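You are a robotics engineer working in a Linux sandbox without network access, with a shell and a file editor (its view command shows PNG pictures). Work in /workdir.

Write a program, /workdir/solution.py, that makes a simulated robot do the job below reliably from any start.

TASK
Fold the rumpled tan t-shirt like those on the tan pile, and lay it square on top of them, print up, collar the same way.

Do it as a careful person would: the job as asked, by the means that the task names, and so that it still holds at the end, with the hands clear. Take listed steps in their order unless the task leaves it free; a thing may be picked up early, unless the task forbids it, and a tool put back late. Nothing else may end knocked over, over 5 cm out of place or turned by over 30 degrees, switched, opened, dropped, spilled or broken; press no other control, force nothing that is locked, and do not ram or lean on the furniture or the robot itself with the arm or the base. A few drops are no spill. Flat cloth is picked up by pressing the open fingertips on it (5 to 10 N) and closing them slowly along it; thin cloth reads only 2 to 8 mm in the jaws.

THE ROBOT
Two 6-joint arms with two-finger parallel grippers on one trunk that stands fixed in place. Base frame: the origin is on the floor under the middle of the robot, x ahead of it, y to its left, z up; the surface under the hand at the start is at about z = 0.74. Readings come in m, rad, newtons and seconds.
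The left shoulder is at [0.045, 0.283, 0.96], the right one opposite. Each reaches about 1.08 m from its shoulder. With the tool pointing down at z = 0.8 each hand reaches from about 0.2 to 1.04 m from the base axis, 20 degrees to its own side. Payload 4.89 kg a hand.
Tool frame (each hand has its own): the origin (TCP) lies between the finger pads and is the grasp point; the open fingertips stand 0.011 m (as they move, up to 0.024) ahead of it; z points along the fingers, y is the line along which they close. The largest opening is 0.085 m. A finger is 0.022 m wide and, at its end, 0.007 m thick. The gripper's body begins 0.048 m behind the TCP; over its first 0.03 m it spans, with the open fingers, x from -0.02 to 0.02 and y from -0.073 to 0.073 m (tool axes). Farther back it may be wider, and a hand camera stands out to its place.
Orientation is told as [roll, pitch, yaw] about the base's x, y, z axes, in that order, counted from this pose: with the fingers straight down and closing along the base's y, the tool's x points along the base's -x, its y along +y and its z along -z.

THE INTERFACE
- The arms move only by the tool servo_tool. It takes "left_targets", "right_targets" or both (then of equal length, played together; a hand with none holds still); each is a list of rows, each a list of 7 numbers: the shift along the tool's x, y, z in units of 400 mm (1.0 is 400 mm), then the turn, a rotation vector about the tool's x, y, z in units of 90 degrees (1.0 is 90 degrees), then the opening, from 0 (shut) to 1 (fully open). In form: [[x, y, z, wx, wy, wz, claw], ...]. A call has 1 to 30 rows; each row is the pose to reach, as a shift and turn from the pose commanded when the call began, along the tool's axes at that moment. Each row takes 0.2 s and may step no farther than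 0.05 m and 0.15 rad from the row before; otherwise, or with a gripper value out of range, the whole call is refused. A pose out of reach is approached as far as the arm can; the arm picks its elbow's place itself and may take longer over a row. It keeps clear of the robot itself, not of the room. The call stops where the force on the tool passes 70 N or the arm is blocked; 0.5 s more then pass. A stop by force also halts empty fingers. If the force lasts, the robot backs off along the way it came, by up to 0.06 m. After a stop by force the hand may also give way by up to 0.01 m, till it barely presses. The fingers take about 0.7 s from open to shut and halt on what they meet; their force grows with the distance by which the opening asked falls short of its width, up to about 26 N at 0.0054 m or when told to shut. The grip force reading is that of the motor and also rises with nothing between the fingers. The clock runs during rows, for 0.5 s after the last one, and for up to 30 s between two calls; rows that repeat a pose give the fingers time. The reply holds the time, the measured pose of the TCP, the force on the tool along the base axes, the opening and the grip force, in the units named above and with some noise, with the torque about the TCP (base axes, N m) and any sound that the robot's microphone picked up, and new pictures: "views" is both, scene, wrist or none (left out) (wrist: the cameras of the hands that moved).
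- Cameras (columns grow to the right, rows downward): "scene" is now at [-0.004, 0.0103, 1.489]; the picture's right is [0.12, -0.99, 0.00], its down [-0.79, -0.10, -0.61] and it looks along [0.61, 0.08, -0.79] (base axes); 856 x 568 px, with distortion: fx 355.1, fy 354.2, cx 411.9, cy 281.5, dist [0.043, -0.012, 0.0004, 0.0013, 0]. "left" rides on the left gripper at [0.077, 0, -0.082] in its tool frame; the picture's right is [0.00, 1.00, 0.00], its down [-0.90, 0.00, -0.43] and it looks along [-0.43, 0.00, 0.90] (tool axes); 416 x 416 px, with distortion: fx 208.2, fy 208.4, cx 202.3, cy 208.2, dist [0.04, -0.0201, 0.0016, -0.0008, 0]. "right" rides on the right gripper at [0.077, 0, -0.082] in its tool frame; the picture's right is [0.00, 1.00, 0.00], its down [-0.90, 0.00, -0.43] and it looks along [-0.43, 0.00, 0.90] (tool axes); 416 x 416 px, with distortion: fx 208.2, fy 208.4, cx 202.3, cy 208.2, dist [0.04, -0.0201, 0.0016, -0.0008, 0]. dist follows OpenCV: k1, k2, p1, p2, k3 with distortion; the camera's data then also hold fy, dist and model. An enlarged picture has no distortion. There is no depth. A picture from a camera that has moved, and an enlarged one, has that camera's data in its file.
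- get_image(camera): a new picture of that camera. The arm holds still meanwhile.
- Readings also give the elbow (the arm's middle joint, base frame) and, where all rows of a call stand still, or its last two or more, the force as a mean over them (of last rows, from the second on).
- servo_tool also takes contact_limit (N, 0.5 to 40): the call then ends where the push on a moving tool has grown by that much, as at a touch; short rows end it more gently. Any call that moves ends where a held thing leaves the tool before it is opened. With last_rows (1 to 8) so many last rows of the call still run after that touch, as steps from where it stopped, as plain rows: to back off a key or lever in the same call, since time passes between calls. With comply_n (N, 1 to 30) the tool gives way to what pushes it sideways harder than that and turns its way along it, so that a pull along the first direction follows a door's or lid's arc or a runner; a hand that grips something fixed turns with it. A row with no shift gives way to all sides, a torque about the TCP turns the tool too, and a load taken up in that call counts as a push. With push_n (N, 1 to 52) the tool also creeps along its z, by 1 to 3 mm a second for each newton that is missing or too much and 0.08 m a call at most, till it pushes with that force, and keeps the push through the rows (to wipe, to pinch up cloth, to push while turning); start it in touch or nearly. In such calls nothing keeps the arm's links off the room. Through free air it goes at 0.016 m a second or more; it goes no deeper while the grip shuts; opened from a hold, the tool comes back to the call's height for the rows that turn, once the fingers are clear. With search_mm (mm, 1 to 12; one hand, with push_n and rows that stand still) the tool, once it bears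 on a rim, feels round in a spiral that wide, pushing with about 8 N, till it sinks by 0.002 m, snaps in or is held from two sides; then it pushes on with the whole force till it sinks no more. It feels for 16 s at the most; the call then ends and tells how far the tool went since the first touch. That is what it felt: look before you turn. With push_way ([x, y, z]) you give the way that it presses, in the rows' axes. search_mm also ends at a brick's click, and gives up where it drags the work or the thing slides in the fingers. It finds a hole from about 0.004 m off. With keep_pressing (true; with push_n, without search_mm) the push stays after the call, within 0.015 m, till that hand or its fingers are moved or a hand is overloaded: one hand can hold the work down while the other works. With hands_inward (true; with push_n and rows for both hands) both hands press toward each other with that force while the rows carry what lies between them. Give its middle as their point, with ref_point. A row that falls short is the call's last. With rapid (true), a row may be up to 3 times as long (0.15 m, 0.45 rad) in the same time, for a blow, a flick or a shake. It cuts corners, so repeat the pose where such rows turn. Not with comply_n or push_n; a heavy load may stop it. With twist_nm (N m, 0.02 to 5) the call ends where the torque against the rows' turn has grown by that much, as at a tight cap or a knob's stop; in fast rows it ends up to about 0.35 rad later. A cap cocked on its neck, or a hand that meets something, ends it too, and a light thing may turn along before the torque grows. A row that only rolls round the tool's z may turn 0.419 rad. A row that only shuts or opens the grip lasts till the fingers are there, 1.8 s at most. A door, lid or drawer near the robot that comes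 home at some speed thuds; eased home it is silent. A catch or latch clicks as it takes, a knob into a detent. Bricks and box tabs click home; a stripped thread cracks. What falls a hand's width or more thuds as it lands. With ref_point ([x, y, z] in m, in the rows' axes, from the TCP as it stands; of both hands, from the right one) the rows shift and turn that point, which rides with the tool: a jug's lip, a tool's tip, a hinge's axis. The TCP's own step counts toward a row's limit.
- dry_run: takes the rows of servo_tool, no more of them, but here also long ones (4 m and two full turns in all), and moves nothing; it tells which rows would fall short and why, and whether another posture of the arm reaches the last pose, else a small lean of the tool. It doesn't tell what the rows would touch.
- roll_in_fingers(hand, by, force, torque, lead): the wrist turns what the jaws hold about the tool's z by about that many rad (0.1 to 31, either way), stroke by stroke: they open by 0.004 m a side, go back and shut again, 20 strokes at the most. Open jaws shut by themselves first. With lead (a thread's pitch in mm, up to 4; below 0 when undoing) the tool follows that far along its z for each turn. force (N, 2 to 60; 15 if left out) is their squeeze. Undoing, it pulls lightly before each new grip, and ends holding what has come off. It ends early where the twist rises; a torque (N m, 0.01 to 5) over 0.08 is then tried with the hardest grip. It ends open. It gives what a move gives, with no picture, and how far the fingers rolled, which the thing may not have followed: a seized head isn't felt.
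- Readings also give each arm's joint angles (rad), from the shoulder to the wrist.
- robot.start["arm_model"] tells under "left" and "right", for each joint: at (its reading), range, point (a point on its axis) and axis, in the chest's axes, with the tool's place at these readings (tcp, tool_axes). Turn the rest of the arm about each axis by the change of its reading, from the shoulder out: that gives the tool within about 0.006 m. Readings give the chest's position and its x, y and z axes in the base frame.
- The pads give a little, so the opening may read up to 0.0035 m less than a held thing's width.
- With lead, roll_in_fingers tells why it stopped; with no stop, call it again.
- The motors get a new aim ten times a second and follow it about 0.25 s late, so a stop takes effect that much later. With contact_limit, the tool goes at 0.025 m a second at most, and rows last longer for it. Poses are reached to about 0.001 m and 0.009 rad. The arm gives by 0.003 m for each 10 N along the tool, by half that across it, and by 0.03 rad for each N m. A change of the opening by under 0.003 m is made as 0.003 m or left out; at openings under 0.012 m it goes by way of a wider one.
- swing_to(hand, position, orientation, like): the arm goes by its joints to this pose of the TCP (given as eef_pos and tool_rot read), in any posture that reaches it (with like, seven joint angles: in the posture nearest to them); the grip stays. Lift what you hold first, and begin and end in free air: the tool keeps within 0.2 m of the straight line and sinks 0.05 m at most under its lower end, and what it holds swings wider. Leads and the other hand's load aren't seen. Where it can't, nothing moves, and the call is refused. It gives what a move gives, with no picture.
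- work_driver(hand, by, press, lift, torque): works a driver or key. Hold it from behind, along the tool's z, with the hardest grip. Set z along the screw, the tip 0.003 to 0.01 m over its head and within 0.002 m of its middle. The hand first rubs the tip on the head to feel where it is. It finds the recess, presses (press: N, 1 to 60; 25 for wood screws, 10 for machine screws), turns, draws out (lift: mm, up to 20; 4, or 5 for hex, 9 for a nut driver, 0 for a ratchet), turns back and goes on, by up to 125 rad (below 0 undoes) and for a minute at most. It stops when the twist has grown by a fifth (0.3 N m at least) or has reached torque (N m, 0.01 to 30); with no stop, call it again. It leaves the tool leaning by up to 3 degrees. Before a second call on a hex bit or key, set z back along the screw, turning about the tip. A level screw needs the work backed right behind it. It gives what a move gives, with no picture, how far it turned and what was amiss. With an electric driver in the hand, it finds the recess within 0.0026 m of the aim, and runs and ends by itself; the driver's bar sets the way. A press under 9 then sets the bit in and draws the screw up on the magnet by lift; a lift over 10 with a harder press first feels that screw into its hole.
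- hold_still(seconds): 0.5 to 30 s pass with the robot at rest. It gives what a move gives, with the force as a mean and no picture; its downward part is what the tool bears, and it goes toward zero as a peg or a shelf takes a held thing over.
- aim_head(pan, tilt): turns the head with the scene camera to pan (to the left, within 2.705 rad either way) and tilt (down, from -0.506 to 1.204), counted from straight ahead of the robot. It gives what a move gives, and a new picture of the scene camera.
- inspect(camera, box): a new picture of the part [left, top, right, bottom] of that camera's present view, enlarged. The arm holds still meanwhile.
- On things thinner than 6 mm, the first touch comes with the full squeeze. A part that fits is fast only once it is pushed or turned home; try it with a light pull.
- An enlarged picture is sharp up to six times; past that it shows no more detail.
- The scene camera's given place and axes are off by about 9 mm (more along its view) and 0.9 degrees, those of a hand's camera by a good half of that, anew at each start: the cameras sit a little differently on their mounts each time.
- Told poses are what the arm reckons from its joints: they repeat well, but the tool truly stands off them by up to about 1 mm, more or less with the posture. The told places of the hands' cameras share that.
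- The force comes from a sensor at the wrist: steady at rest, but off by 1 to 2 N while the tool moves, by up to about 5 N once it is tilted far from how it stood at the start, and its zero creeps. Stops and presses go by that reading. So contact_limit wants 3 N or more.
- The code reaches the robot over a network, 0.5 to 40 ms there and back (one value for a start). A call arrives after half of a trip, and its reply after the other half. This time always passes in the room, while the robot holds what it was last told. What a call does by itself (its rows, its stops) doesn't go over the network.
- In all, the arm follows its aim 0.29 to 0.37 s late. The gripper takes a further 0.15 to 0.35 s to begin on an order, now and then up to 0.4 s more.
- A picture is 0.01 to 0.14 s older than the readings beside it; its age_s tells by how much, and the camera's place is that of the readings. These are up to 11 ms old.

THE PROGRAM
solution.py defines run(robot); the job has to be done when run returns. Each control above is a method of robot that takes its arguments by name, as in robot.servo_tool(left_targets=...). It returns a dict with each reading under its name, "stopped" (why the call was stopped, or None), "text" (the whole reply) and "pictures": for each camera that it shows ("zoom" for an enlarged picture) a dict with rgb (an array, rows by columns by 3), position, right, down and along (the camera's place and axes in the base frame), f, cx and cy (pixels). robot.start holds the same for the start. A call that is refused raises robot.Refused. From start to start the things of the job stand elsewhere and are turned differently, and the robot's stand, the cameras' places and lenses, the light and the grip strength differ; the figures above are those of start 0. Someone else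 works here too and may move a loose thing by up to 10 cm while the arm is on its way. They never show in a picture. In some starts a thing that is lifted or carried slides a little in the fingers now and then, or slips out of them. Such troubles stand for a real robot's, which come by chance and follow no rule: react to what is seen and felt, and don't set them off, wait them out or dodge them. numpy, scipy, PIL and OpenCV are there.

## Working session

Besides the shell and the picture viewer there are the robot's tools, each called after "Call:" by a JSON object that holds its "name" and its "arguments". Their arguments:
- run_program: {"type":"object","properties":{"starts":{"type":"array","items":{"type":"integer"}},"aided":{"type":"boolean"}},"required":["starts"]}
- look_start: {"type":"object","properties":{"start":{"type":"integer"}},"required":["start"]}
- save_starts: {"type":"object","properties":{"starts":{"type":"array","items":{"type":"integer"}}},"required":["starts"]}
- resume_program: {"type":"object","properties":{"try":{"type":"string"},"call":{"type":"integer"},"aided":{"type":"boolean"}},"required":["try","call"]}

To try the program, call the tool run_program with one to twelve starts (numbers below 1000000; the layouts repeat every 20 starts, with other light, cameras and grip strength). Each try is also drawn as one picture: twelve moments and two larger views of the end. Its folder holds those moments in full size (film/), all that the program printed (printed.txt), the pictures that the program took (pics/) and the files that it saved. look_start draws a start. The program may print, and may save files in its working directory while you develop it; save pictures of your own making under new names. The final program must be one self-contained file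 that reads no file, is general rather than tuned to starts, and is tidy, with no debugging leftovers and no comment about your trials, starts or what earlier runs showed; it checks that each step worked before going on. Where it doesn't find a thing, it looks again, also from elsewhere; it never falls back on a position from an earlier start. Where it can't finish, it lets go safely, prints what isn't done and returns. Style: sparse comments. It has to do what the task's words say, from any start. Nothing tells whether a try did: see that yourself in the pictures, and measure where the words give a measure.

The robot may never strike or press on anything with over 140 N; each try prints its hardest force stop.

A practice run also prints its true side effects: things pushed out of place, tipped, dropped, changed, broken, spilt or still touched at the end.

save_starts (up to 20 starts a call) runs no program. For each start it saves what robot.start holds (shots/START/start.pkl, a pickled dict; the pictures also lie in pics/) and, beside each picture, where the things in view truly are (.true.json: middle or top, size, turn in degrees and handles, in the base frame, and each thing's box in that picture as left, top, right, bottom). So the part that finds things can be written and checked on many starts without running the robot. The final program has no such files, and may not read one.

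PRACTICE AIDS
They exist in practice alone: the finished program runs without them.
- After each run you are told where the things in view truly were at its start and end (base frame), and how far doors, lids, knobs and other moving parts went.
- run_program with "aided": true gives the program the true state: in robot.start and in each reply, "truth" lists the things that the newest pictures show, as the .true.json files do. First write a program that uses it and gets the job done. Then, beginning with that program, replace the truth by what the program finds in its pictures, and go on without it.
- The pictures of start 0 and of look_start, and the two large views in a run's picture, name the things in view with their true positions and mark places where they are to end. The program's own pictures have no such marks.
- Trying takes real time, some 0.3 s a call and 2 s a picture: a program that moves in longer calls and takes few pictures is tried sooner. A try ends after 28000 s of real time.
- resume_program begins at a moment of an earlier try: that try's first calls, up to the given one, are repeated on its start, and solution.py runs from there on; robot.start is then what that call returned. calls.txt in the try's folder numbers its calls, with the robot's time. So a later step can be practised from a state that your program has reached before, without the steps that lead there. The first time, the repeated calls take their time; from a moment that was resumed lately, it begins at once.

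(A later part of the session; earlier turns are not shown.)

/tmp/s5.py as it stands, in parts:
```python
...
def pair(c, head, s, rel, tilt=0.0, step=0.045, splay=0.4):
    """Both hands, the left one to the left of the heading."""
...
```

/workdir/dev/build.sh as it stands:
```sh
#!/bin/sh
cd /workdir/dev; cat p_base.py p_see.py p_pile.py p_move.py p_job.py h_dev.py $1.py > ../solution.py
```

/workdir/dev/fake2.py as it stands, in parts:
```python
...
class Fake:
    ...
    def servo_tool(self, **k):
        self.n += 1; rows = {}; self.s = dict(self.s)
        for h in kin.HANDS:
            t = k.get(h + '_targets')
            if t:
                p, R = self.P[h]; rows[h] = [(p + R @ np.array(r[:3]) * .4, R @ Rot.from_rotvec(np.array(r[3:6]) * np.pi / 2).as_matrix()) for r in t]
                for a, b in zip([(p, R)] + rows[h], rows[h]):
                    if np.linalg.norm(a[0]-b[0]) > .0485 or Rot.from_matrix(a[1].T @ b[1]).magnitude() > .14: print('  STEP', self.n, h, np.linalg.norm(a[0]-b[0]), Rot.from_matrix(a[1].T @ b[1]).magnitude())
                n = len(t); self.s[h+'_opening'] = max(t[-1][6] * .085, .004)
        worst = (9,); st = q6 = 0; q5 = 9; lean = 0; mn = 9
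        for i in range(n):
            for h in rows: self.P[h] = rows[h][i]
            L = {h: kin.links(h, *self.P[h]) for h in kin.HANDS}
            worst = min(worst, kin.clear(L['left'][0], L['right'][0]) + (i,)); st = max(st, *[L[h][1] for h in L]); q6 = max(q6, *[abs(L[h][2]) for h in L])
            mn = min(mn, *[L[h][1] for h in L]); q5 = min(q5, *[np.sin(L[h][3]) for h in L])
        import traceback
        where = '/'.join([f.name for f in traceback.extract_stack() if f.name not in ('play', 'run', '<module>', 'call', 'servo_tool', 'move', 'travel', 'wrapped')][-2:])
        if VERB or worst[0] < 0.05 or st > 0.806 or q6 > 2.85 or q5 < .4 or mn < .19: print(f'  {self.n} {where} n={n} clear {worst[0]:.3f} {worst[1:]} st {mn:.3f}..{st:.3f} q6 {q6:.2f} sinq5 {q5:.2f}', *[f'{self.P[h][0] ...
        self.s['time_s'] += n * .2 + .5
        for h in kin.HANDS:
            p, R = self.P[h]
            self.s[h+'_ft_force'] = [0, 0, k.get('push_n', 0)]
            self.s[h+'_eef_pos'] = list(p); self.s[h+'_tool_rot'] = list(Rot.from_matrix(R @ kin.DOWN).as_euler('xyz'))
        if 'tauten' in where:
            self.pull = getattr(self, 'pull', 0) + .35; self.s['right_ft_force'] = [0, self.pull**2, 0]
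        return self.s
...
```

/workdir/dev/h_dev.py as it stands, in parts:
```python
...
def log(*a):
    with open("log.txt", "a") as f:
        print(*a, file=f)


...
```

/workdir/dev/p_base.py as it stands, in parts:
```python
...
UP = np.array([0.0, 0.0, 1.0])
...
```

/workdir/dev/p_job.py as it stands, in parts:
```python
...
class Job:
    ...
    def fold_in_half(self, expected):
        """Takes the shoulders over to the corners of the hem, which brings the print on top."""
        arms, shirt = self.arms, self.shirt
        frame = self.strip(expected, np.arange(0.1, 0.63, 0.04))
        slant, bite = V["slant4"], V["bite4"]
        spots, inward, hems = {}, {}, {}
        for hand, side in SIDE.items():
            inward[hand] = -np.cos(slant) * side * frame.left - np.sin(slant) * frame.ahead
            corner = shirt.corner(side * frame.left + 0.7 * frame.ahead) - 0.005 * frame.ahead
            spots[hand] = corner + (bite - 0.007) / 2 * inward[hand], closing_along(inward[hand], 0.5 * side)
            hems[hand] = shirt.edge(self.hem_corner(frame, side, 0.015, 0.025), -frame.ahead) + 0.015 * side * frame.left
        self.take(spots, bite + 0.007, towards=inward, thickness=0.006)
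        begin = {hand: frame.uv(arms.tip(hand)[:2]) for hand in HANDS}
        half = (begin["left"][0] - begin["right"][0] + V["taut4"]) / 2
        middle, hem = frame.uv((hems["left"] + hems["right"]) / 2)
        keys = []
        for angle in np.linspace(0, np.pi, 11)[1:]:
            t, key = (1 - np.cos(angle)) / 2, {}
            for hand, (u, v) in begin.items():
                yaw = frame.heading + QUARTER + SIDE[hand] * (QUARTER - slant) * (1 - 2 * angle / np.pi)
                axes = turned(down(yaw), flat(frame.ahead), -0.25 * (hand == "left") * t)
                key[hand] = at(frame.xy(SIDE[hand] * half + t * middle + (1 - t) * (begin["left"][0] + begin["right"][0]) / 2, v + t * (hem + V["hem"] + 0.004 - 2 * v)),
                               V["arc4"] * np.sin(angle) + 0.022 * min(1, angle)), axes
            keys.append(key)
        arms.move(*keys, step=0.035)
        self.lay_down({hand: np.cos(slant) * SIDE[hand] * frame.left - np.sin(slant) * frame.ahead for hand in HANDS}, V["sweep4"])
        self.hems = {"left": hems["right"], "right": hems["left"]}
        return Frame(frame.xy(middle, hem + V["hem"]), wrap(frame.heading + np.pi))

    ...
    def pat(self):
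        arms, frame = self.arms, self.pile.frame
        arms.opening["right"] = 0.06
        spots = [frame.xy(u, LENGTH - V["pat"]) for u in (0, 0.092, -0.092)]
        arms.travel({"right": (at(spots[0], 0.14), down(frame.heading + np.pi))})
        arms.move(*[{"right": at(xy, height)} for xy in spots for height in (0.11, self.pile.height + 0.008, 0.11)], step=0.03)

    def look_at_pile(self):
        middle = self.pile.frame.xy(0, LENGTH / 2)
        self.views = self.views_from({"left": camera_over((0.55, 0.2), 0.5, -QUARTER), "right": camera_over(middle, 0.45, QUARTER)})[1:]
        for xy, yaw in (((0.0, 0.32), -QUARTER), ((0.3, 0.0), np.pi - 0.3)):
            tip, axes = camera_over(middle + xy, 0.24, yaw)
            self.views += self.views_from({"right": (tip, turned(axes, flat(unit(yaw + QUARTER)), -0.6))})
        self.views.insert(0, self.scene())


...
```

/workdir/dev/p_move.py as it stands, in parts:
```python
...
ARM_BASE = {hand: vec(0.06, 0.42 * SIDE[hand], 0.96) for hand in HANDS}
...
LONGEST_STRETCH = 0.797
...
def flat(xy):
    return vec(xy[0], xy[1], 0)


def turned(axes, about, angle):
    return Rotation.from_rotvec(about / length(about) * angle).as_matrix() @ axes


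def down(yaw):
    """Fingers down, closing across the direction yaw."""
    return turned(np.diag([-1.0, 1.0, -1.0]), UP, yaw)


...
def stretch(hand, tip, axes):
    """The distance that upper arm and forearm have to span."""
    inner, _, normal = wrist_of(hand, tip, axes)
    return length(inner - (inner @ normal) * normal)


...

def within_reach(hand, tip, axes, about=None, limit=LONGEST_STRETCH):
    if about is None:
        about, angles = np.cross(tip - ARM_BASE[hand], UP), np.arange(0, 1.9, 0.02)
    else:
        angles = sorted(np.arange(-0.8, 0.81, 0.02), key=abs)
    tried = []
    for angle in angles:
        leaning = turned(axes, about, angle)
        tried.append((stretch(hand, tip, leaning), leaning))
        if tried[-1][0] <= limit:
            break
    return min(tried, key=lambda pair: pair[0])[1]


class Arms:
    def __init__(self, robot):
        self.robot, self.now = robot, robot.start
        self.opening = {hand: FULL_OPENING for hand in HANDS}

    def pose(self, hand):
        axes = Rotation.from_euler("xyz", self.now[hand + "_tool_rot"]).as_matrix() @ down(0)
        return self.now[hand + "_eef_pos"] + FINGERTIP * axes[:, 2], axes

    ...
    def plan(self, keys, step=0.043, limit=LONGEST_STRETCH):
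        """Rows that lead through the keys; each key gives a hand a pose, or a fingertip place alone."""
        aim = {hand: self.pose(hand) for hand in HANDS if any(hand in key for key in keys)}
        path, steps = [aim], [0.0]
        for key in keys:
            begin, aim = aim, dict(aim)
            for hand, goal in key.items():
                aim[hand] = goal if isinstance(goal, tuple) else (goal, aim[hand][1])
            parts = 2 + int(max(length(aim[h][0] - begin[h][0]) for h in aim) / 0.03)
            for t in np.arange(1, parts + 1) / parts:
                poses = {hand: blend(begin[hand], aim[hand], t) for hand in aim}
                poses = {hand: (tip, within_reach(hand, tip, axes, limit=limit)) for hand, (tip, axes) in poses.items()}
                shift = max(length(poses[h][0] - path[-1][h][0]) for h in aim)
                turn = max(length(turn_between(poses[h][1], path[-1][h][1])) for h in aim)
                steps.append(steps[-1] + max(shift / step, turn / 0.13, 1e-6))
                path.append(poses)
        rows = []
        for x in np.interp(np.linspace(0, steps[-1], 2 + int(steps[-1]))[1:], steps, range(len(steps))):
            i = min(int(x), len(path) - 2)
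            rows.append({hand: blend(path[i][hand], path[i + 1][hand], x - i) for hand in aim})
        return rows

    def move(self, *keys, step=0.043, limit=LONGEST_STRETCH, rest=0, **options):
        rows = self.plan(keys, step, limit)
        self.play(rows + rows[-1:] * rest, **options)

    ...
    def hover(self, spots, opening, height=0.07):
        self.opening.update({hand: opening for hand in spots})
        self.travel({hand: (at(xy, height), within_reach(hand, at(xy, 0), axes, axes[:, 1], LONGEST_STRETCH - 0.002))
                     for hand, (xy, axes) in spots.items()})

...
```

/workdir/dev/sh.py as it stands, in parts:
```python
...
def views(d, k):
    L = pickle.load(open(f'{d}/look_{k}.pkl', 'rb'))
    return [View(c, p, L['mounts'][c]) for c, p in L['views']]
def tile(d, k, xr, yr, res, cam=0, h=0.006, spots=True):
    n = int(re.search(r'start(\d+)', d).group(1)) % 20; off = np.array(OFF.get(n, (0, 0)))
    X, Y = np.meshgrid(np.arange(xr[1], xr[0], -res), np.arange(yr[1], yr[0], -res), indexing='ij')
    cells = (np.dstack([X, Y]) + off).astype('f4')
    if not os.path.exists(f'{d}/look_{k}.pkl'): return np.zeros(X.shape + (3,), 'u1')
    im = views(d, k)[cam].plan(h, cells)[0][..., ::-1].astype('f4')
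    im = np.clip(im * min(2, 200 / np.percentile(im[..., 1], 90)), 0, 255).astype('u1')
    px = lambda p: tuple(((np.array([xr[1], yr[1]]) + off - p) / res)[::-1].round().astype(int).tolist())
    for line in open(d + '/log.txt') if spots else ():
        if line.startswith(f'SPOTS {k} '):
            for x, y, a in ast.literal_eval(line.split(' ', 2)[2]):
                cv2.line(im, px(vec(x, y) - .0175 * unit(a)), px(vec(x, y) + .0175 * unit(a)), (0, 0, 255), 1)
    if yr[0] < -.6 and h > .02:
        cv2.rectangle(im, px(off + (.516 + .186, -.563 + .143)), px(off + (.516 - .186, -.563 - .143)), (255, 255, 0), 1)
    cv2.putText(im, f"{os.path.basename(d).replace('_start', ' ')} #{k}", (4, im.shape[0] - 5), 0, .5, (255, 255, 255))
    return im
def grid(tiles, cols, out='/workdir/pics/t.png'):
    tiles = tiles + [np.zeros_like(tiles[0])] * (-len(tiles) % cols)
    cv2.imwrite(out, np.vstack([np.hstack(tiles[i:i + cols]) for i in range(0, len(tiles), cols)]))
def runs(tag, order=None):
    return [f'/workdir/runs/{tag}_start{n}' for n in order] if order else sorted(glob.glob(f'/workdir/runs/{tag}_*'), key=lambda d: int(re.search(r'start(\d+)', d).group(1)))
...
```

```bash
cd /workdir; python - <<'E'
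s=open('dev/p_move.py').read()
a=s.index('def within_reach'); b=s.index('class Arms')
s=s[:a]+'''def within_reach(hand, tip, axes, about=None, limits=(0.165, LONGEST_STRETCH)):
    """The axes, leaned as little as will do."""
    about, most = (np.cross(tip - ARM_BASE[hand], UP), 1.5) if about is None else (about, 0.8)
    tried = []
    for angle in sorted(np.arange(-0.8, most + 0.01, 0.02), key=abs):
        leaning = turned(axes, about, angle)
        span = stretch(hand, tip, leaning)
        tried.append((abs(span - np.clip(span, *limits)), leaning))
        if tried[-1][0] == 0:
            break
    return min(tried, key=lambda pair: pair[0])[1]


'''+s[b:]
s=s.replace("within_reach(hand, tip, axes, limit=limit)","within_reach(hand, tip, axes, limits=(0.165, limit))")
s=s.replace("axes[:, 1], LONGEST_STRETCH - 0.002))","axes[:, 1], (0.18, LONGEST_STRETCH - 0.002)))")
open('dev/p_move.py','w').write(s)
s=open('dev/p_job.py').read()
s=s.replace('''axes = turned(down(yaw), flat(frame.ahead), -0.25 * (hand == "left") * t)''','''axes = turned(down(yaw), flat(frame.ahead), -0.25 * t) if hand == "left" else turned(down(yaw), flat(frame.left), 0.2 * t)''')
s=s.replace("((0.3, 0.0), np.pi - 0.3)","((0.27, 0.12), np.pi + 0.4)").replace("down(frame.heading + np.pi))})\n        arms.move(*[","down(frame.heading))})\n        arms.move(*[")
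open('dev/p_job.py','w').write(s)
E
sed -i 's/mn < .19/mn < .16/; s/worst\[0\] < 0.05/worst[0] < 0.04/' dev/fake2.py
dev/build.sh r8; python dev/fake2.py 0 1 4 15 5 12 19 10 2>&1 | cut -c1-170
```

```text
start 0 [0 0]
  47 lay_down/let_go n=8 clear 0.039 (0, 5, 7) st 0.558..0.654 q6 1.43 sinq5 0.99 [0.68 0.33 0.87] 14 [0.36 0.32 0.87] 11
  time 176 calls 67
start 1 [0 0]
  time 177 calls 67
start 4 [0 0]
  time 176 calls 67
start 15 [0 0]
  time 177 calls 67
start 5 [ 0.05 -0.05]
  56 stack n=17 clear 0.150 (6, 0, 0) st 0.504..0.814 q6 2.38 sinq5 0.68 [ 0.67 -0.46  0.81] 61 [ 0.68 -0.72  0.82] 17
  57 grip/stay n=1 clear 0.221 (6, 6, 0) st 0.625..0.814 q6 2.38 sinq5 0.89 [ 0.67 -0.46  0.81] 61 [ 0.68 -0.72  0.82] 17
  time 177 calls 67
start 12 [0.1 0.1]
  11 spread n=23 clear 0.030 (1, 6, 21) st 0.546..0.796 q6 2.67 sinq5 0.87 [0.66 0.45 1.41] 29 [0.39 0.29 1.44] 46
  12 spread n=22 clear 0.023 (1, 6, 0) st 0.527..0.796 q6 2.65 sinq5 0.88 [ 0.93 -0.06  0.78] 24 [ 0.68 -0.23  0.78] 11
  time 178 calls 67
start 19 [0.1 0. ]
  56 stack n=17 clear 0.159 (6, 6, 1) st 0.505..0.815 q6 2.46 sinq5 0.68 [ 0.72 -0.42  0.81] 61 [ 0.73 -0.69  0.82] 17
  57 grip/stay n=1 clear 0.221 (6, 6, 0) st 0.651..0.815 q6 2.46 sinq5 0.88 [ 0.72 -0.42  0.81] 61 [ 0.73 -0.69  0.82] 17
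  time 178 calls 67
start 10 [0.   0.05]
  11 spread n=23 clear 0.031 (1, 6, 22) st 0.439..0.796 q6 2.69 sinq5 0.88 [0.56 0.4  1.41] 29 [0.29 0.24 1.44] 35
  12 spread n=22 clear 0.031 (1, 6, 0) st 0.414..0.797 q6 2.67 sinq5 0.88 [ 0.83 -0.11  0.78] 11 [ 0.58 -0.28  0.78] 11
  time 176 calls 67
```

Call:
{"name": "run_program", "arguments": {"starts": [20,21,22,23,24,28,33,35,25,32,39,30], "aided": true}}

```text
start 20: the program ran to its end; ended at 212 s after 76 calls; force stops 0; side effects: none; picture: runs/008_start20/film.png
truly, at the start (base frame, m): tan t-shirt middle [0.564, 0.019, 0.751], its own corners (two of the hem, then the upper outer ends) [[0.628, -0.031, 0.764], [0.432, 0.141, 0.764], [0.579, -0.287, 0.741], [0.553, 0.323, 0.741]], the middle of its top edge [0.775, 0.041, 0.742], 46% lying open; folded tan t-shirt middle [0.516, -0.563, 0.769], turned -89.0 degrees; folded tan t-shirt middle [0.522, -0.558, 0.749], turned -91.0 degrees
truly, at the end (base frame, m): tan t-shirt middle [0.482, -0.55, 0.792], its own corners (two of the hem, then the upper outer ends) [[0.624, -0.498, 0.781], [0.593, -0.592, 0.789], [0.441, -0.611, 0.798], [0.47, -0.533, 0.792]], the middle of its top edge [0.663, -0.553, 0.781], 30% lying open; folded tan t-shirt middle [0.516, -0.563, 0.769], turned -89.0 degrees; folded tan t-shirt middle [0.522, -0.558, 0.749], turned -91.0 degrees; stew carton middle [0.624, 0.659, 0.809], turned -91.0 degrees

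start 21: the program ran to its end; ended at 208 s after 81 calls; force stops 0; side effects: none; picture: runs/008_start21/film.png
truly, at the start (base frame, m): tan t-shirt middle [0.557, 0.055, 0.751], its own corners (two of the hem, then the upper outer ends) [[0.625, 0.011, 0.764], [0.414, 0.164, 0.764], [0.6, -0.248, 0.741], [0.518, 0.357, 0.741]], the middle of its top edge [0.765, 0.098, 0.742], 46% lying open; stew carton middle [0.624, 0.659, 0.809], turned -91.0 degrees; folded tan t-shirt middle [0.516, -0.563, 0.769], turned -89.0 degrees; folded tan t-shirt middle [0.522, -0.558, 0.749], turned -91.0 degrees; heater sleeve middle [0.624, 0.706, 0.806], turned -91.0 degrees
truly, at the end (base frame, m): tan t-shirt middle [0.517, 0.187, 0.755], its own corners (two of the hem, then the upper outer ends) [[0.462, 0.309, 0.746], [0.539, 0.303, 0.753], [0.554, 0.166, 0.754], [0.51, 0.214, 0.754]], the middle of its top edge [0.517, 0.363, 0.742], 27% lying open; stew carton middle [0.624, 0.659, 0.809], turned -91.0 degrees; heater sleeve middle [0.624, 0.706, 0.806], turned -91.0 degrees
trouble the hem stays behind

start 22: the program ran to its end; ended at 231 s after 77 calls; force stops 0; side effects: none; picture: runs/008_start22/film.png
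truly, at the start (base frame, m): tan t-shirt middle [0.482, 0.017, 0.751], its own corners (two of the hem, then the upper outer ends) [[0.555, -0.017, 0.764], [0.324, 0.105, 0.764], [0.567, -0.277, 0.741], [0.401, 0.311, 0.741]], the middle of its top edge [0.682, 0.088, 0.742], 46% lying open; folded tan t-shirt middle [0.516, -0.563, 0.769], turned -89.0 degrees; folded tan t-shirt middle [0.522, -0.558, 0.749], turned -91.0 degrees; stew carton middle [0.624, 0.659, 0.809], turned -91.0 degrees
truly, at the end (base frame, m): tan t-shirt middle [0.483, -0.553, 0.794], its own corners (two of the hem, then the upper outer ends) [[0.573, -0.465, 0.791], [0.63, -0.624, 0.785], [0.454, -0.596, 0.785], [0.473, -0.548, 0.784]], the middle of its top edge [0.665, -0.553, 0.781], 29% lying open; folded tan t-shirt middle [0.516, -0.563, 0.769], turned -89.0 degrees; folded tan t-shirt middle [0.522, -0.558, 0.749], turned -91.0 degrees; stew carton middle [0.624, 0.659, 0.809], turned -91.0 degrees

start 23: the program ran to its end; ended at 217 s after 78 calls; force stops 0; side effects: none; picture: runs/008_start23/film.png
truly, at the start (base frame, m): tan t-shirt middle [0.474, -0.05, 0.751], its own corners (two of the hem, then the upper outer ends) [[0.545, -0.09, 0.764], [0.324, 0.049, 0.764], [0.537, -0.35, 0.741], [0.415, 0.248, 0.741]], the middle of its top edge [0.679, 0.005, 0.742], 46% lying open; folded tan t-shirt middle [0.516, -0.563, 0.769], turned -89.0 degrees; folded tan t-shirt middle [0.522, -0.558, 0.749], turned -91.0 degrees; stew carton middle [0.624, 0.659, 0.809], turned -91.0 degrees
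truly, at the end (base frame, m): tan t-shirt middle [0.49, -0.564, 0.793], its own corners (two of the hem, then the upper outer ends) [[0.596, -0.47, 0.785], [0.621, -0.583, 0.788], [0.46, -0.63, 0.801], [0.501, -0.558, 0.795]], the middle of its top edge [0.666, -0.564, 0.781], 29% lying open; folded tan t-shirt middle [0.516, -0.563, 0.769], turned -89.0 degrees; folded tan t-shirt middle [0.522, -0.558, 0.749], turned -91.0 degrees

start 24: the program ran to its end; ended at 226 s after 79 calls; force stops 0; side effects: none; picture: runs/008_start24/film.png
truly, at the start (base frame, m): tan t-shirt middle [0.53, -0.01, 0.751], its own corners (two of the hem, then the upper outer ends) [[0.602, -0.046, 0.764], [0.375, 0.082, 0.763], [0.607, -0.306, 0.741], [0.456, 0.285, 0.741]], the middle of its top edge [0.732, 0.056, 0.742], 46% lying open; folded tan t-shirt middle [0.516, -0.563, 0.769], turned -89.0 degrees; folded tan t-shirt middle [0.522, -0.558, 0.749], turned -91.0 degrees
truly, at the end (base frame, m): tan t-shirt middle [0.488, -0.563, 0.793], its own corners (two of the hem, then the upper outer ends) [[0.625, -0.491, 0.781], [0.589, -0.612, 0.781], [0.466, -0.69, 0.802], [0.476, -0.517, 0.784]], the middle of its top edge [0.671, -0.553, 0.781], 31% lying open; folded tan t-shirt middle [0.516, -0.563, 0.769], turned -89.0 degrees; folded tan t-shirt middle [0.522, -0.558, 0.749], turned -91.0 degrees

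start 28: the program crashed; ended at 0 s after 0 calls; force stops 0; side effects: none; picture: runs/008_start28/film.png
truly, at the start (base frame, m): tan t-shirt middle [0.534, 0.013, 0.751], its own corners (two of the hem, then the upper outer ends) [[0.609, -0.017, 0.764], [0.373, 0.092, 0.763], [0.636, -0.277, 0.741], [0.437, 0.301, 0.741]], the middle of its top edge [0.73, 0.094, 0.742], 46% lying open; folded tan t-shirt middle [0.516, -0.563, 0.769], turned -89.0 degrees; folded tan t-shirt middle [0.522, -0.558, 0.749], turned -91.0 degrees
truly, at the end (base frame, m): tan t-shirt middle [0.534, 0.013, 0.751], its own corners (two of the hem, then the upper outer ends) [[0.609, -0.017, 0.764], [0.373, 0.092, 0.763], [0.636, -0.277, 0.741], [0.437, 0.301, 0.741]], the middle of its top edge [0.73, 0.094, 0.742], 46% lying open; folded tan t-shirt middle [0.516, -0.563, 0.769], turned -89.0 degrees; folded tan t-shirt middle [0.522, -0.558, 0.749], turned -91.0 degrees
Traceback (most recent call last):
  File "solution.py", line 933, in run
    n = ORDER.index(layout(robot))
ValueError: 9 is not in list

start 33: the program ran to its end; ended at 222 s after 77 calls; force stops 0; side effects: none; picture: runs/008_start33/film.png
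truly, at the start (base frame, m): tan t-shirt middle [0.568, 0.01, 0.751], its own corners (two of the hem, then the upper outer ends) [[0.644, -0.018, 0.764], [0.404, 0.083, 0.763], [0.679, -0.276, 0.741], [0.461, 0.294, 0.741]], the middle of its top edge [0.761, 0.098, 0.742], 46% lying open; folded tan t-shirt middle [0.516, -0.563, 0.769], turned -89.0 degrees; folded tan t-shirt middle [0.522, -0.558, 0.749], turned -91.0 degrees
truly, at the end (base frame, m): tan t-shirt middle [0.489, -0.563, 0.795], its own corners (two of the hem, then the upper outer ends) [[0.584, -0.486, 0.784], [0.591, -0.627, 0.792], [0.468, -0.622, 0.788], [0.483, -0.55, 0.794]], the middle of its top edge [0.67, -0.529, 0.781], 29% lying open; folded tan t-shirt middle [0.516, -0.562, 0.769], turned -89.0 degrees; folded tan t-shirt middle [0.522, -0.558, 0.749], turned -91.0 degrees; stew carton middle [0.624, 0.659, 0.809], turned -91.0 degrees

start 35: the program crashed; ended at 0 s after 0 calls; force stops 0; side effects: none; picture: runs/008_start35/film.png
truly, at the start (base frame, m): tan t-shirt middle [0.565, 0.028, 0.751], its own corners (two of the hem, then the upper outer ends) [[0.636, -0.013, 0.764], [0.417, 0.129, 0.763], [0.625, -0.273, 0.741], [0.51, 0.327, 0.741]], the middle of its top edge [0.771, 0.081, 0.742], 46% lying open; folded tan t-shirt middle [0.516, -0.563, 0.769], turned -89.0 degrees; folded tan t-shirt middle [0.522, -0.558, 0.749], turned -91.0 degrees
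truly, at the end (base frame, m): tan t-shirt middle [0.565, 0.028, 0.751], its own corners (two of the hem, then the upper outer ends) [[0.636, -0.013, 0.764], [0.417, 0.129, 0.763], [0.625, -0.273, 0.741], [0.51, 0.327, 0.741]], the middle of its top edge [0.771, 0.081, 0.742], 46% lying open; folded tan t-shirt middle [0.516, -0.563, 0.769], turned -89.0 degrees; folded tan t-shirt middle [0.522, -0.558, 0.749], turned -91.0 degrees
Traceback (most recent call last):
  File "solution.py", line 933, in run
    n = ORDER.index(layout(robot))
ValueError: 14 is not in list

start 25: the program ran to its end; ended at 220 s after 77 calls; force stops 0; side effects: none; picture: runs/008_start25/film.png
truly, at the start (base frame, m): tan t-shirt middle [0.582, -0.064, 0.751], its own corners (two of the hem, then the upper outer ends) [[0.659, -0.091, 0.764], [0.417, 0.006, 0.763], [0.697, -0.348, 0.741], [0.471, 0.219, 0.741]], the middle of its top edge [0.774, 0.026, 0.742], 46% lying open; folded tan t-shirt middle [0.566, -0.612, 0.769], turned -89.0 degrees; folded tan t-shirt middle [0.572, -0.608, 0.749], turned -91.0 degrees; stew carton middle [0.674, 0.609, 0.809], turned -91.0 degrees
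truly, at the end (base frame, m): tan t-shirt middle [0.531, -0.612, 0.792], its own corners (two of the hem, then the upper outer ends) [[0.655, -0.545, 0.781], [0.636, -0.622, 0.798], [0.494, -0.721, 0.792], [0.497, -0.554, 0.792]], the middle of its top edge [0.712, -0.602, 0.781], 31% lying open; folded tan t-shirt middle [0.567, -0.612, 0.769], turned -89.0 degrees; folded tan t-shirt middle [0.572, -0.608, 0.749], turned -91.0 degrees

start 32: the program ran to its end; ended at 260 s after 94 calls; force stops 0; side effects: none; picture: runs/008_start32/film.png
truly, at the start (base frame, m): tan t-shirt middle [0.656, 0.124, 0.751], its own corners (two of the hem, then the upper outer ends) [[0.728, 0.087, 0.764], [0.501, 0.216, 0.763], [0.732, -0.173, 0.741], [0.583, 0.419, 0.741]], the middle of its top edge [0.858, 0.188, 0.742], 46% lying open; folded tan t-shirt middle [0.616, -0.462, 0.769], turned -89.0 degrees; folded tan t-shirt middle [0.622, -0.458, 0.749], turned -91.0 degrees
truly, at the end (base frame, m): tan t-shirt middle [0.606, -0.474, 0.797], its own corners (two of the hem, then the upper outer ends) [[0.745, -0.429, 0.781], [0.713, -0.504, 0.785], [0.583, -0.601, 0.793], [0.613, -0.47, 0.784]], the middle of its top edge [0.748, -0.492, 0.781], 26% lying open; folded tan t-shirt middle [0.616, -0.462, 0.769], turned -89.0 degrees; folded tan t-shirt middle [0.622, -0.458, 0.749], turned -91.0 degrees
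solution.py:777: RuntimeWarning: Mean of empty slice.
  bare.append((round(float((tone[place] < 0.5).mean()), 2), int(place.sum())))
  ret = ret.dtype.type(ret / rcount)

start 39: the program ran to its end; ended at 207 s after 82 calls; force stops 0; side effects: none; picture: runs/008_start39/film.png
truly, at the start (base frame, m): tan t-shirt middle [0.669, 0.007, 0.751], its own corners (two of the hem, then the upper outer ends) [[0.736, -0.039, 0.764], [0.53, 0.121, 0.763], [0.702, -0.297, 0.741], [0.64, 0.31, 0.741]], the middle of its top edge [0.879, 0.042, 0.742], 46% lying open; folded tan t-shirt middle [0.616, -0.563, 0.769], turned -89.0 degrees; folded tan t-shirt middle [0.622, -0.558, 0.749], turned -91.0 degrees
truly, at the end (base frame, m): tan t-shirt middle [0.525, 0.186, 0.756], its own corners (two of the hem, then the upper outer ends) [[0.476, 0.334, 0.742], [0.52, 0.309, 0.76], [0.557, 0.167, 0.763], [0.525, 0.215, 0.76]], the middle of its top edge [0.515, 0.349, 0.742], 24% lying open; stew carton middle [0.724, 0.659, 0.809], turned -91.0 degrees; heater sleeve middle [0.724, 0.706, 0.806], turned -91.0 degrees
trouble the hem stays behind

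start 30: the program ran to its end; ended at 253 s after 93 calls; force stops 0; side effects: none; picture: runs/008_start30/film.png
truly, at the start (base frame, m): tan t-shirt middle [0.551, 0.04, 0.751], its own corners (two of the hem, then the upper outer ends) [[0.627, 0.01, 0.764], [0.389, 0.117, 0.763], [0.655, -0.249, 0.741], [0.452, 0.327, 0.741]], the middle of its top edge [0.747, 0.123, 0.742], 46% lying open; stew carton middle [0.624, 0.709, 0.809], turned -91.0 degrees; folded tan t-shirt middle [0.516, -0.513, 0.769], turned -89.0 degrees; folded tan t-shirt middle [0.522, -0.508, 0.749], turned -91.0 degrees
truly, at the end (base frame, m): tan t-shirt middle [0.504, -0.499, 0.797], its own corners (two of the hem, then the upper outer ends) [[0.648, -0.467, 0.781], [0.612, -0.558, 0.791], [0.47, -0.536, 0.8], [0.515, -0.502, 0.787]], the middle of its top edge [0.651, -0.518, 0.781], 26% lying open; folded tan t-shirt middle [0.516, -0.513, 0.769], turned -89.0 degrees; folded tan t-shirt middle [0.522, -0.508, 0.749], turned -91.0 degrees
```

```bash
cd /workdir; python - <<'E'
exec(open('dev/sh.py').read())
R=runs('008',[20,21,22,23,24,33,25,32,39,30])
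for d in R:
    L=open(d+'/log.txt').read().splitlines()
    V=ast.literal_eval(L[0]); print(d[-2:], {k:V[k] for k in ('rise2','sweep2','u3','taut3','hem','sweep4','slant5','scoop','bite5','tilt5','pat')})
    for l in L:
        if l.startswith(('NOTE','HELD','TROUBLE')): print('    ',re.sub(r'np.float64\((-?\d+\.\d{3})\d*\)',r'\1',l)[:200])
        if re.match('LOOK [67]',l): print('    ',l[:7], re.search(r"'top_z': [\d.]+",l).group(0) if 'top_z' in l else '')
grid([tile(d,3,(0.28,0.74),(-0.42,0.37),0.0016) for d in R],3)
E
```

```text
20 {'rise2': 0.04, 'sweep2': 0.025, 'u3': 0.31, 'taut3': 0.012, 'hem': 0.05, 'sweep4': 0.02, 'slant5': 0, 'scoop': 0.35, 'bite5': 0.035, 'tilt5': 0.5, 'pat': 0.04}
     NOTE lifted [(1.0, 533), (0.71, 523)] [[[0.449, 0.277, 0.804], [0.553, 0.251, 0.831]]]
     HELD {'left': (0.091, 0.081), 'right': (-0.113, 0.078)} size 0.3620000000000006
     LOOK 6  'top_z': 0.825
     LOOK 7  'top_z': 0.823
21 {'rise2': 0, 'sweep2': 0.025, 'u3': 'tip', 'taut3': 0.022, 'hem': 0.05, 'sweep4': 0.03, 'slant5': -0.3, 'scoop': 0.3, 'bite5': 0.035, 'tilt5': 0.3, 'pat': 0.025}
     NOTE lifted [(1.0, 514), (0.01, 523)] [[[0.464, 0.248, 0.8], [0.552, 0.256, 0.807]]]
     NOTE lifted [(1.0, 514), (0.27, 523)] [[[0.465, 0.251, 0.8], [0.551, 0.252, 0.803]]]
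     TROUBLE the hem stays behind
22 {'rise2': 0.04, 'sweep2': 0.025, 'u3': 0.31, 'taut3': 0.012, 'hem': 0.04, 'sweep4': 0.02, 'slant5': 0, 'scoop': 0.1, 'bite5': 0.04, 'tilt5': 0.5, 'pat': 0.04}
     NOTE lifted [(1.0, 532), (1.0, 513)] [[[0.415, 0.209, 0.81], [0.578, 0.271, 0.826]]]
     HELD {'left': (0.098, 0.058), 'right': (-0.105, 0.059)} size 0.35600000000000054
     LOOK 6  'top_z': 0.829
     LOOK 7  'top_z': 0.823
23 {'rise2': 0, 'sweep2': 0.025, 'u3': 'tip', 'taut3': 0.022, 'hem': 0.05, 'sweep4': 0.03, 'slant5': -0.3, 'scoop': 0.3, 'bite5': 0.035, 'tilt5': 0.3, 'pat': 0.025}
     NOTE lifted [(1.0, 523), (0.81, 523)] [[[0.413, 0.214, 0.824], [0.527, 0.261, 0.821]]]
     HELD {'left': (0.105, 0.071), 'right': (-0.103, 0.068)} size 0.35700000000000054
     LOOK 6  'top_z': 0.823
     LOOK 7  'top_z': 0.823
24 {'rise2': 0.04, 'sweep2': 0.025, 'u3': 'cuff', 'taut3': 0.012, 'hem': 0.04, 'sweep4': 0.02, 'slant5': 0.3, 'scoop': 0.15, 'bite5': 0.035, 'tilt5': 0.5, 'pat': 0.04}
     NOTE lifted [(0.99, 523), (1.0, 533)] [[[0.443, 0.259, 0.814], [0.561, 0.257, 0.814]]]
     HELD {'left': (0.098, 0.063), 'right': (-0.111, 0.058)} size 0.3530000000000006
     LOOK 6  'top_z': 0.821
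     LOOK 7  'top_z': 0.82
33 {'rise2': 0.04, 'sweep2': 0, 'u3': 0.31, 'taut3': 0.022, 'hem': 0.05, 'sweep4': 0.02, 'slant5': -0.3, 'scoop': 0.15, 'bite5': 0.035, 'tilt5': 0.5, 'pat': 0.04}
     NOTE lifted [(1.0, 523), (0.87, 523)] [[[0.437, 0.219, 0.813], [0.578, 0.22, 0.817]]]
     HELD {'left': (0.086, 0.081), 'right': (-0.111, 0.082)} size 0.3530000000000006
     LOOK 6  'top_z': 0.833
     LOOK 7  'top_z': 0.829
25 {'rise2': 0, 'sweep2': 0.025, 'u3': 'tip', 'taut3': 0.012, 'hem': 0.05, 'sweep4': 0.03, 'slant5': 0, 'scoop': 0.2, 'bite5': 0.03, 'tilt5': 0.3, 'pat': 0.025}
     NOTE lifted [(1.0, 533), (0.84, 523)] [[[0.442, 0.237, 0.803], [0.533, 0.219, 0.818]]]
     HELD {'left': (0.105, 0.084), 'right': (-0.115, 0.082)} size 0.3570000000000006
     LOOK 6  'top_z': 0.827
     LOOK 7  'top_z': 0.827
32 {'rise2': 0, 'sweep2': 0.025, 'u3': 0.275, 'taut3': 0.012, 'hem': 0.05, 'sweep4': 0.03, 'slant5': 0, 'scoop': 0.2, 'bite5': 0.035, 'tilt5': 0.3, 'pat': 0.025}
     NOTE lifted [(1.0, 532), (0.37, 182)] [[[0.485, 0.382, 0.815], [0.573, 0.374, 0.815]]]
     NOTE lifted [(0.92, 532), (nan, 0)] [[[0.496, 0.387, 0.808], [0.585, 0.375, 0.81]]]
     HELD {'left': (0.090, 0.071), 'right': (-0.093, 0.053)} size 0.3480000000000006
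     LOOK 6  'top_z': 0.855
     LOOK 7  'top_z': 0.855
39 {'rise2': 0, 'sweep2': 0.025, 'u3': 'tip', 'taut3': 0.022, 'hem': 0.05, 'sweep4': 0.03, 'slant5': -0.3, 'scoop': 0.3, 'bite5': 0.035, 'tilt5': 0.3, 'pat': 0.025}
     NOTE lifted [(1.0, 526), (0.13, 519)] [[[0.49, 0.278, 0.815], [0.533, 0.256, 0.822]]]
     NOTE lifted [(1.0, 526), (0.0, 519)] [[[0.478, 0.271, 0.782], [0.523, 0.261, 0.808]]]
     TROUBLE the hem stays behind
30 {'rise2': 0.04, 'sweep2': 0.025, 'u3': 0.31, 'taut3': 0.012, 'hem': 0.05, 'sweep4': 0.02, 'slant5': 0, 'scoop': 0.35, 'bite5': 0.035, 'tilt5': 0.5, 'pat': 0.04}
     NOTE lifted [(0.42, 532), (0.54, 523)] [[[0.434, 0.327, 0.798], [0.558, 0.301, 0.806]]]
     NOTE lifted [(0.97, 532), (1.0, 523)] [[[0.439, 0.331, 0.799], [0.555, 0.298, 0.815]]]
     HELD {'left': (0.076, 0.074), 'right': (-0.087, 0.067)} size 0.34800000000000053
     LOOK 6  'top_z': 0.834
     LOOK 7  'top_z': 0.834
```

View /workdir/pics/t.png

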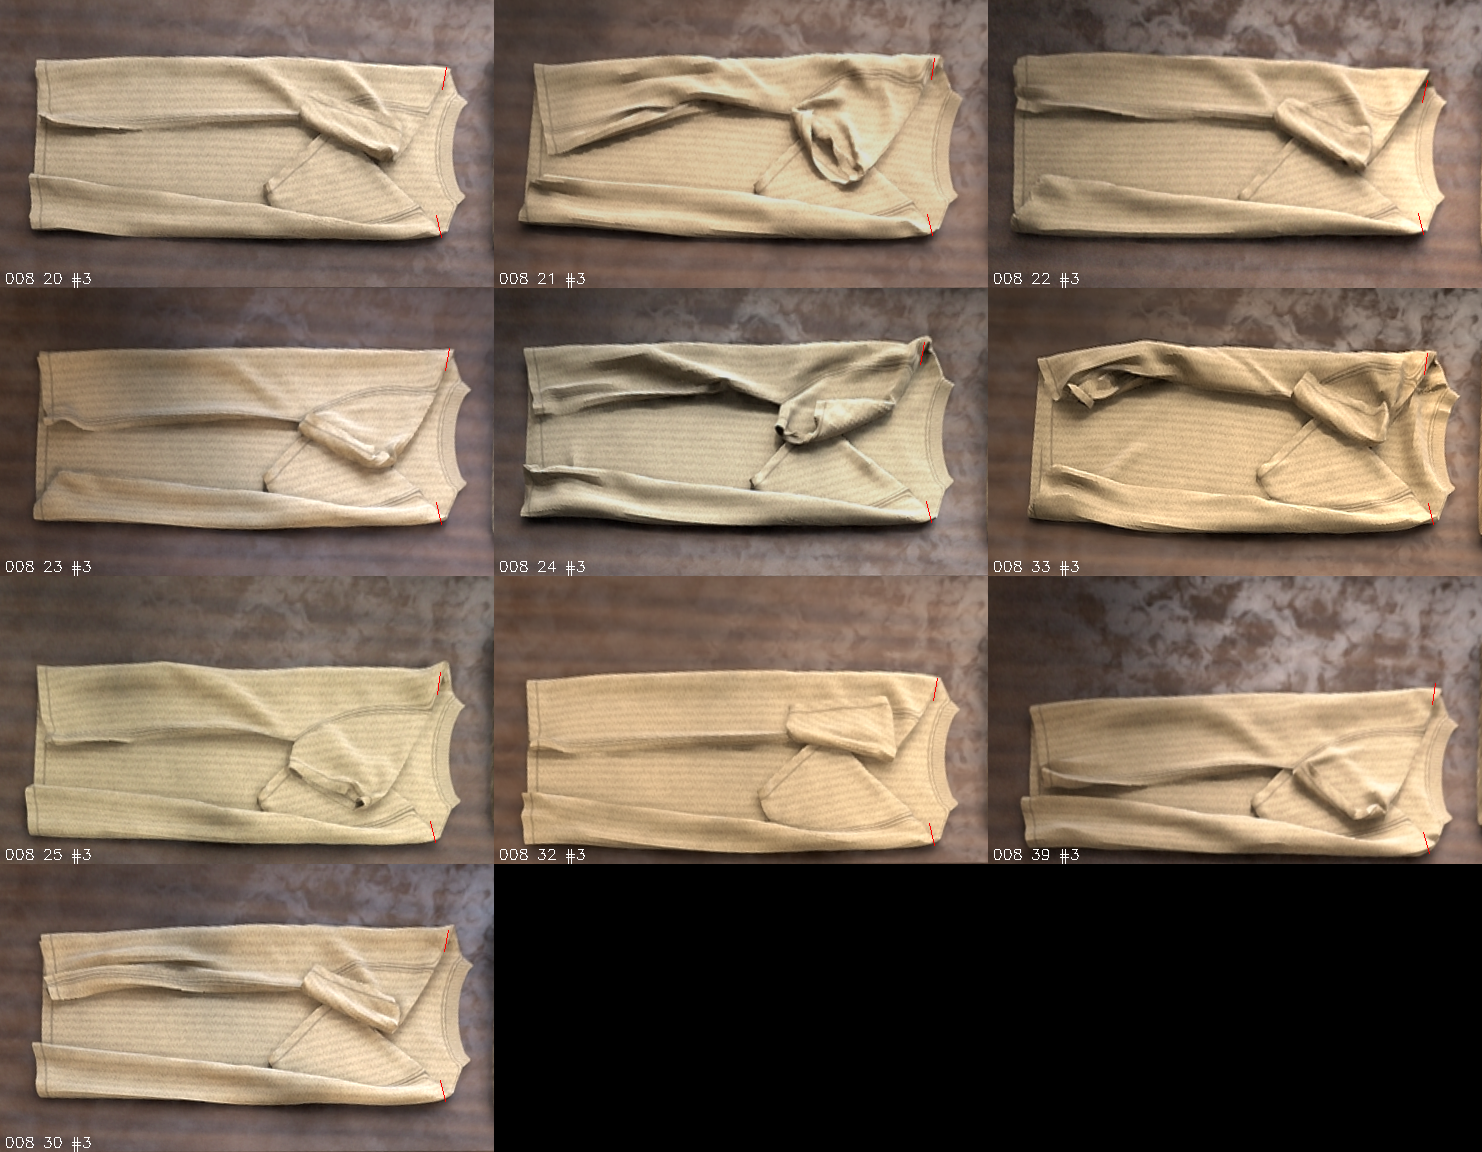

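```bash
cd /workdir; python - <<'E'
exec(open('dev/sh.py').read())
R=runs('008',[20,22,23,24,33,25,32,30])
grid([tile(d,6,(0.28,0.74),(-0.79,-0.34),0.0012,1,0.06) for d in R],4,'pics/t.png')
R=runs('008',[20,21,22,23,24,33,25,32,39,30])
T=[]
for d in R:
    v=views(d,'lifted1')
    T.append(cv2.putText(np.hstack([cv2.resize(np.ascontiguousarray(x.picture['rgb'][...,::-1]),(280,280)) for x in v]),d[-2:],(4,20),0,.7,(255,255,255),2))
grid(T,3,'pics/u.png')
E
```

```text
(no output)
```

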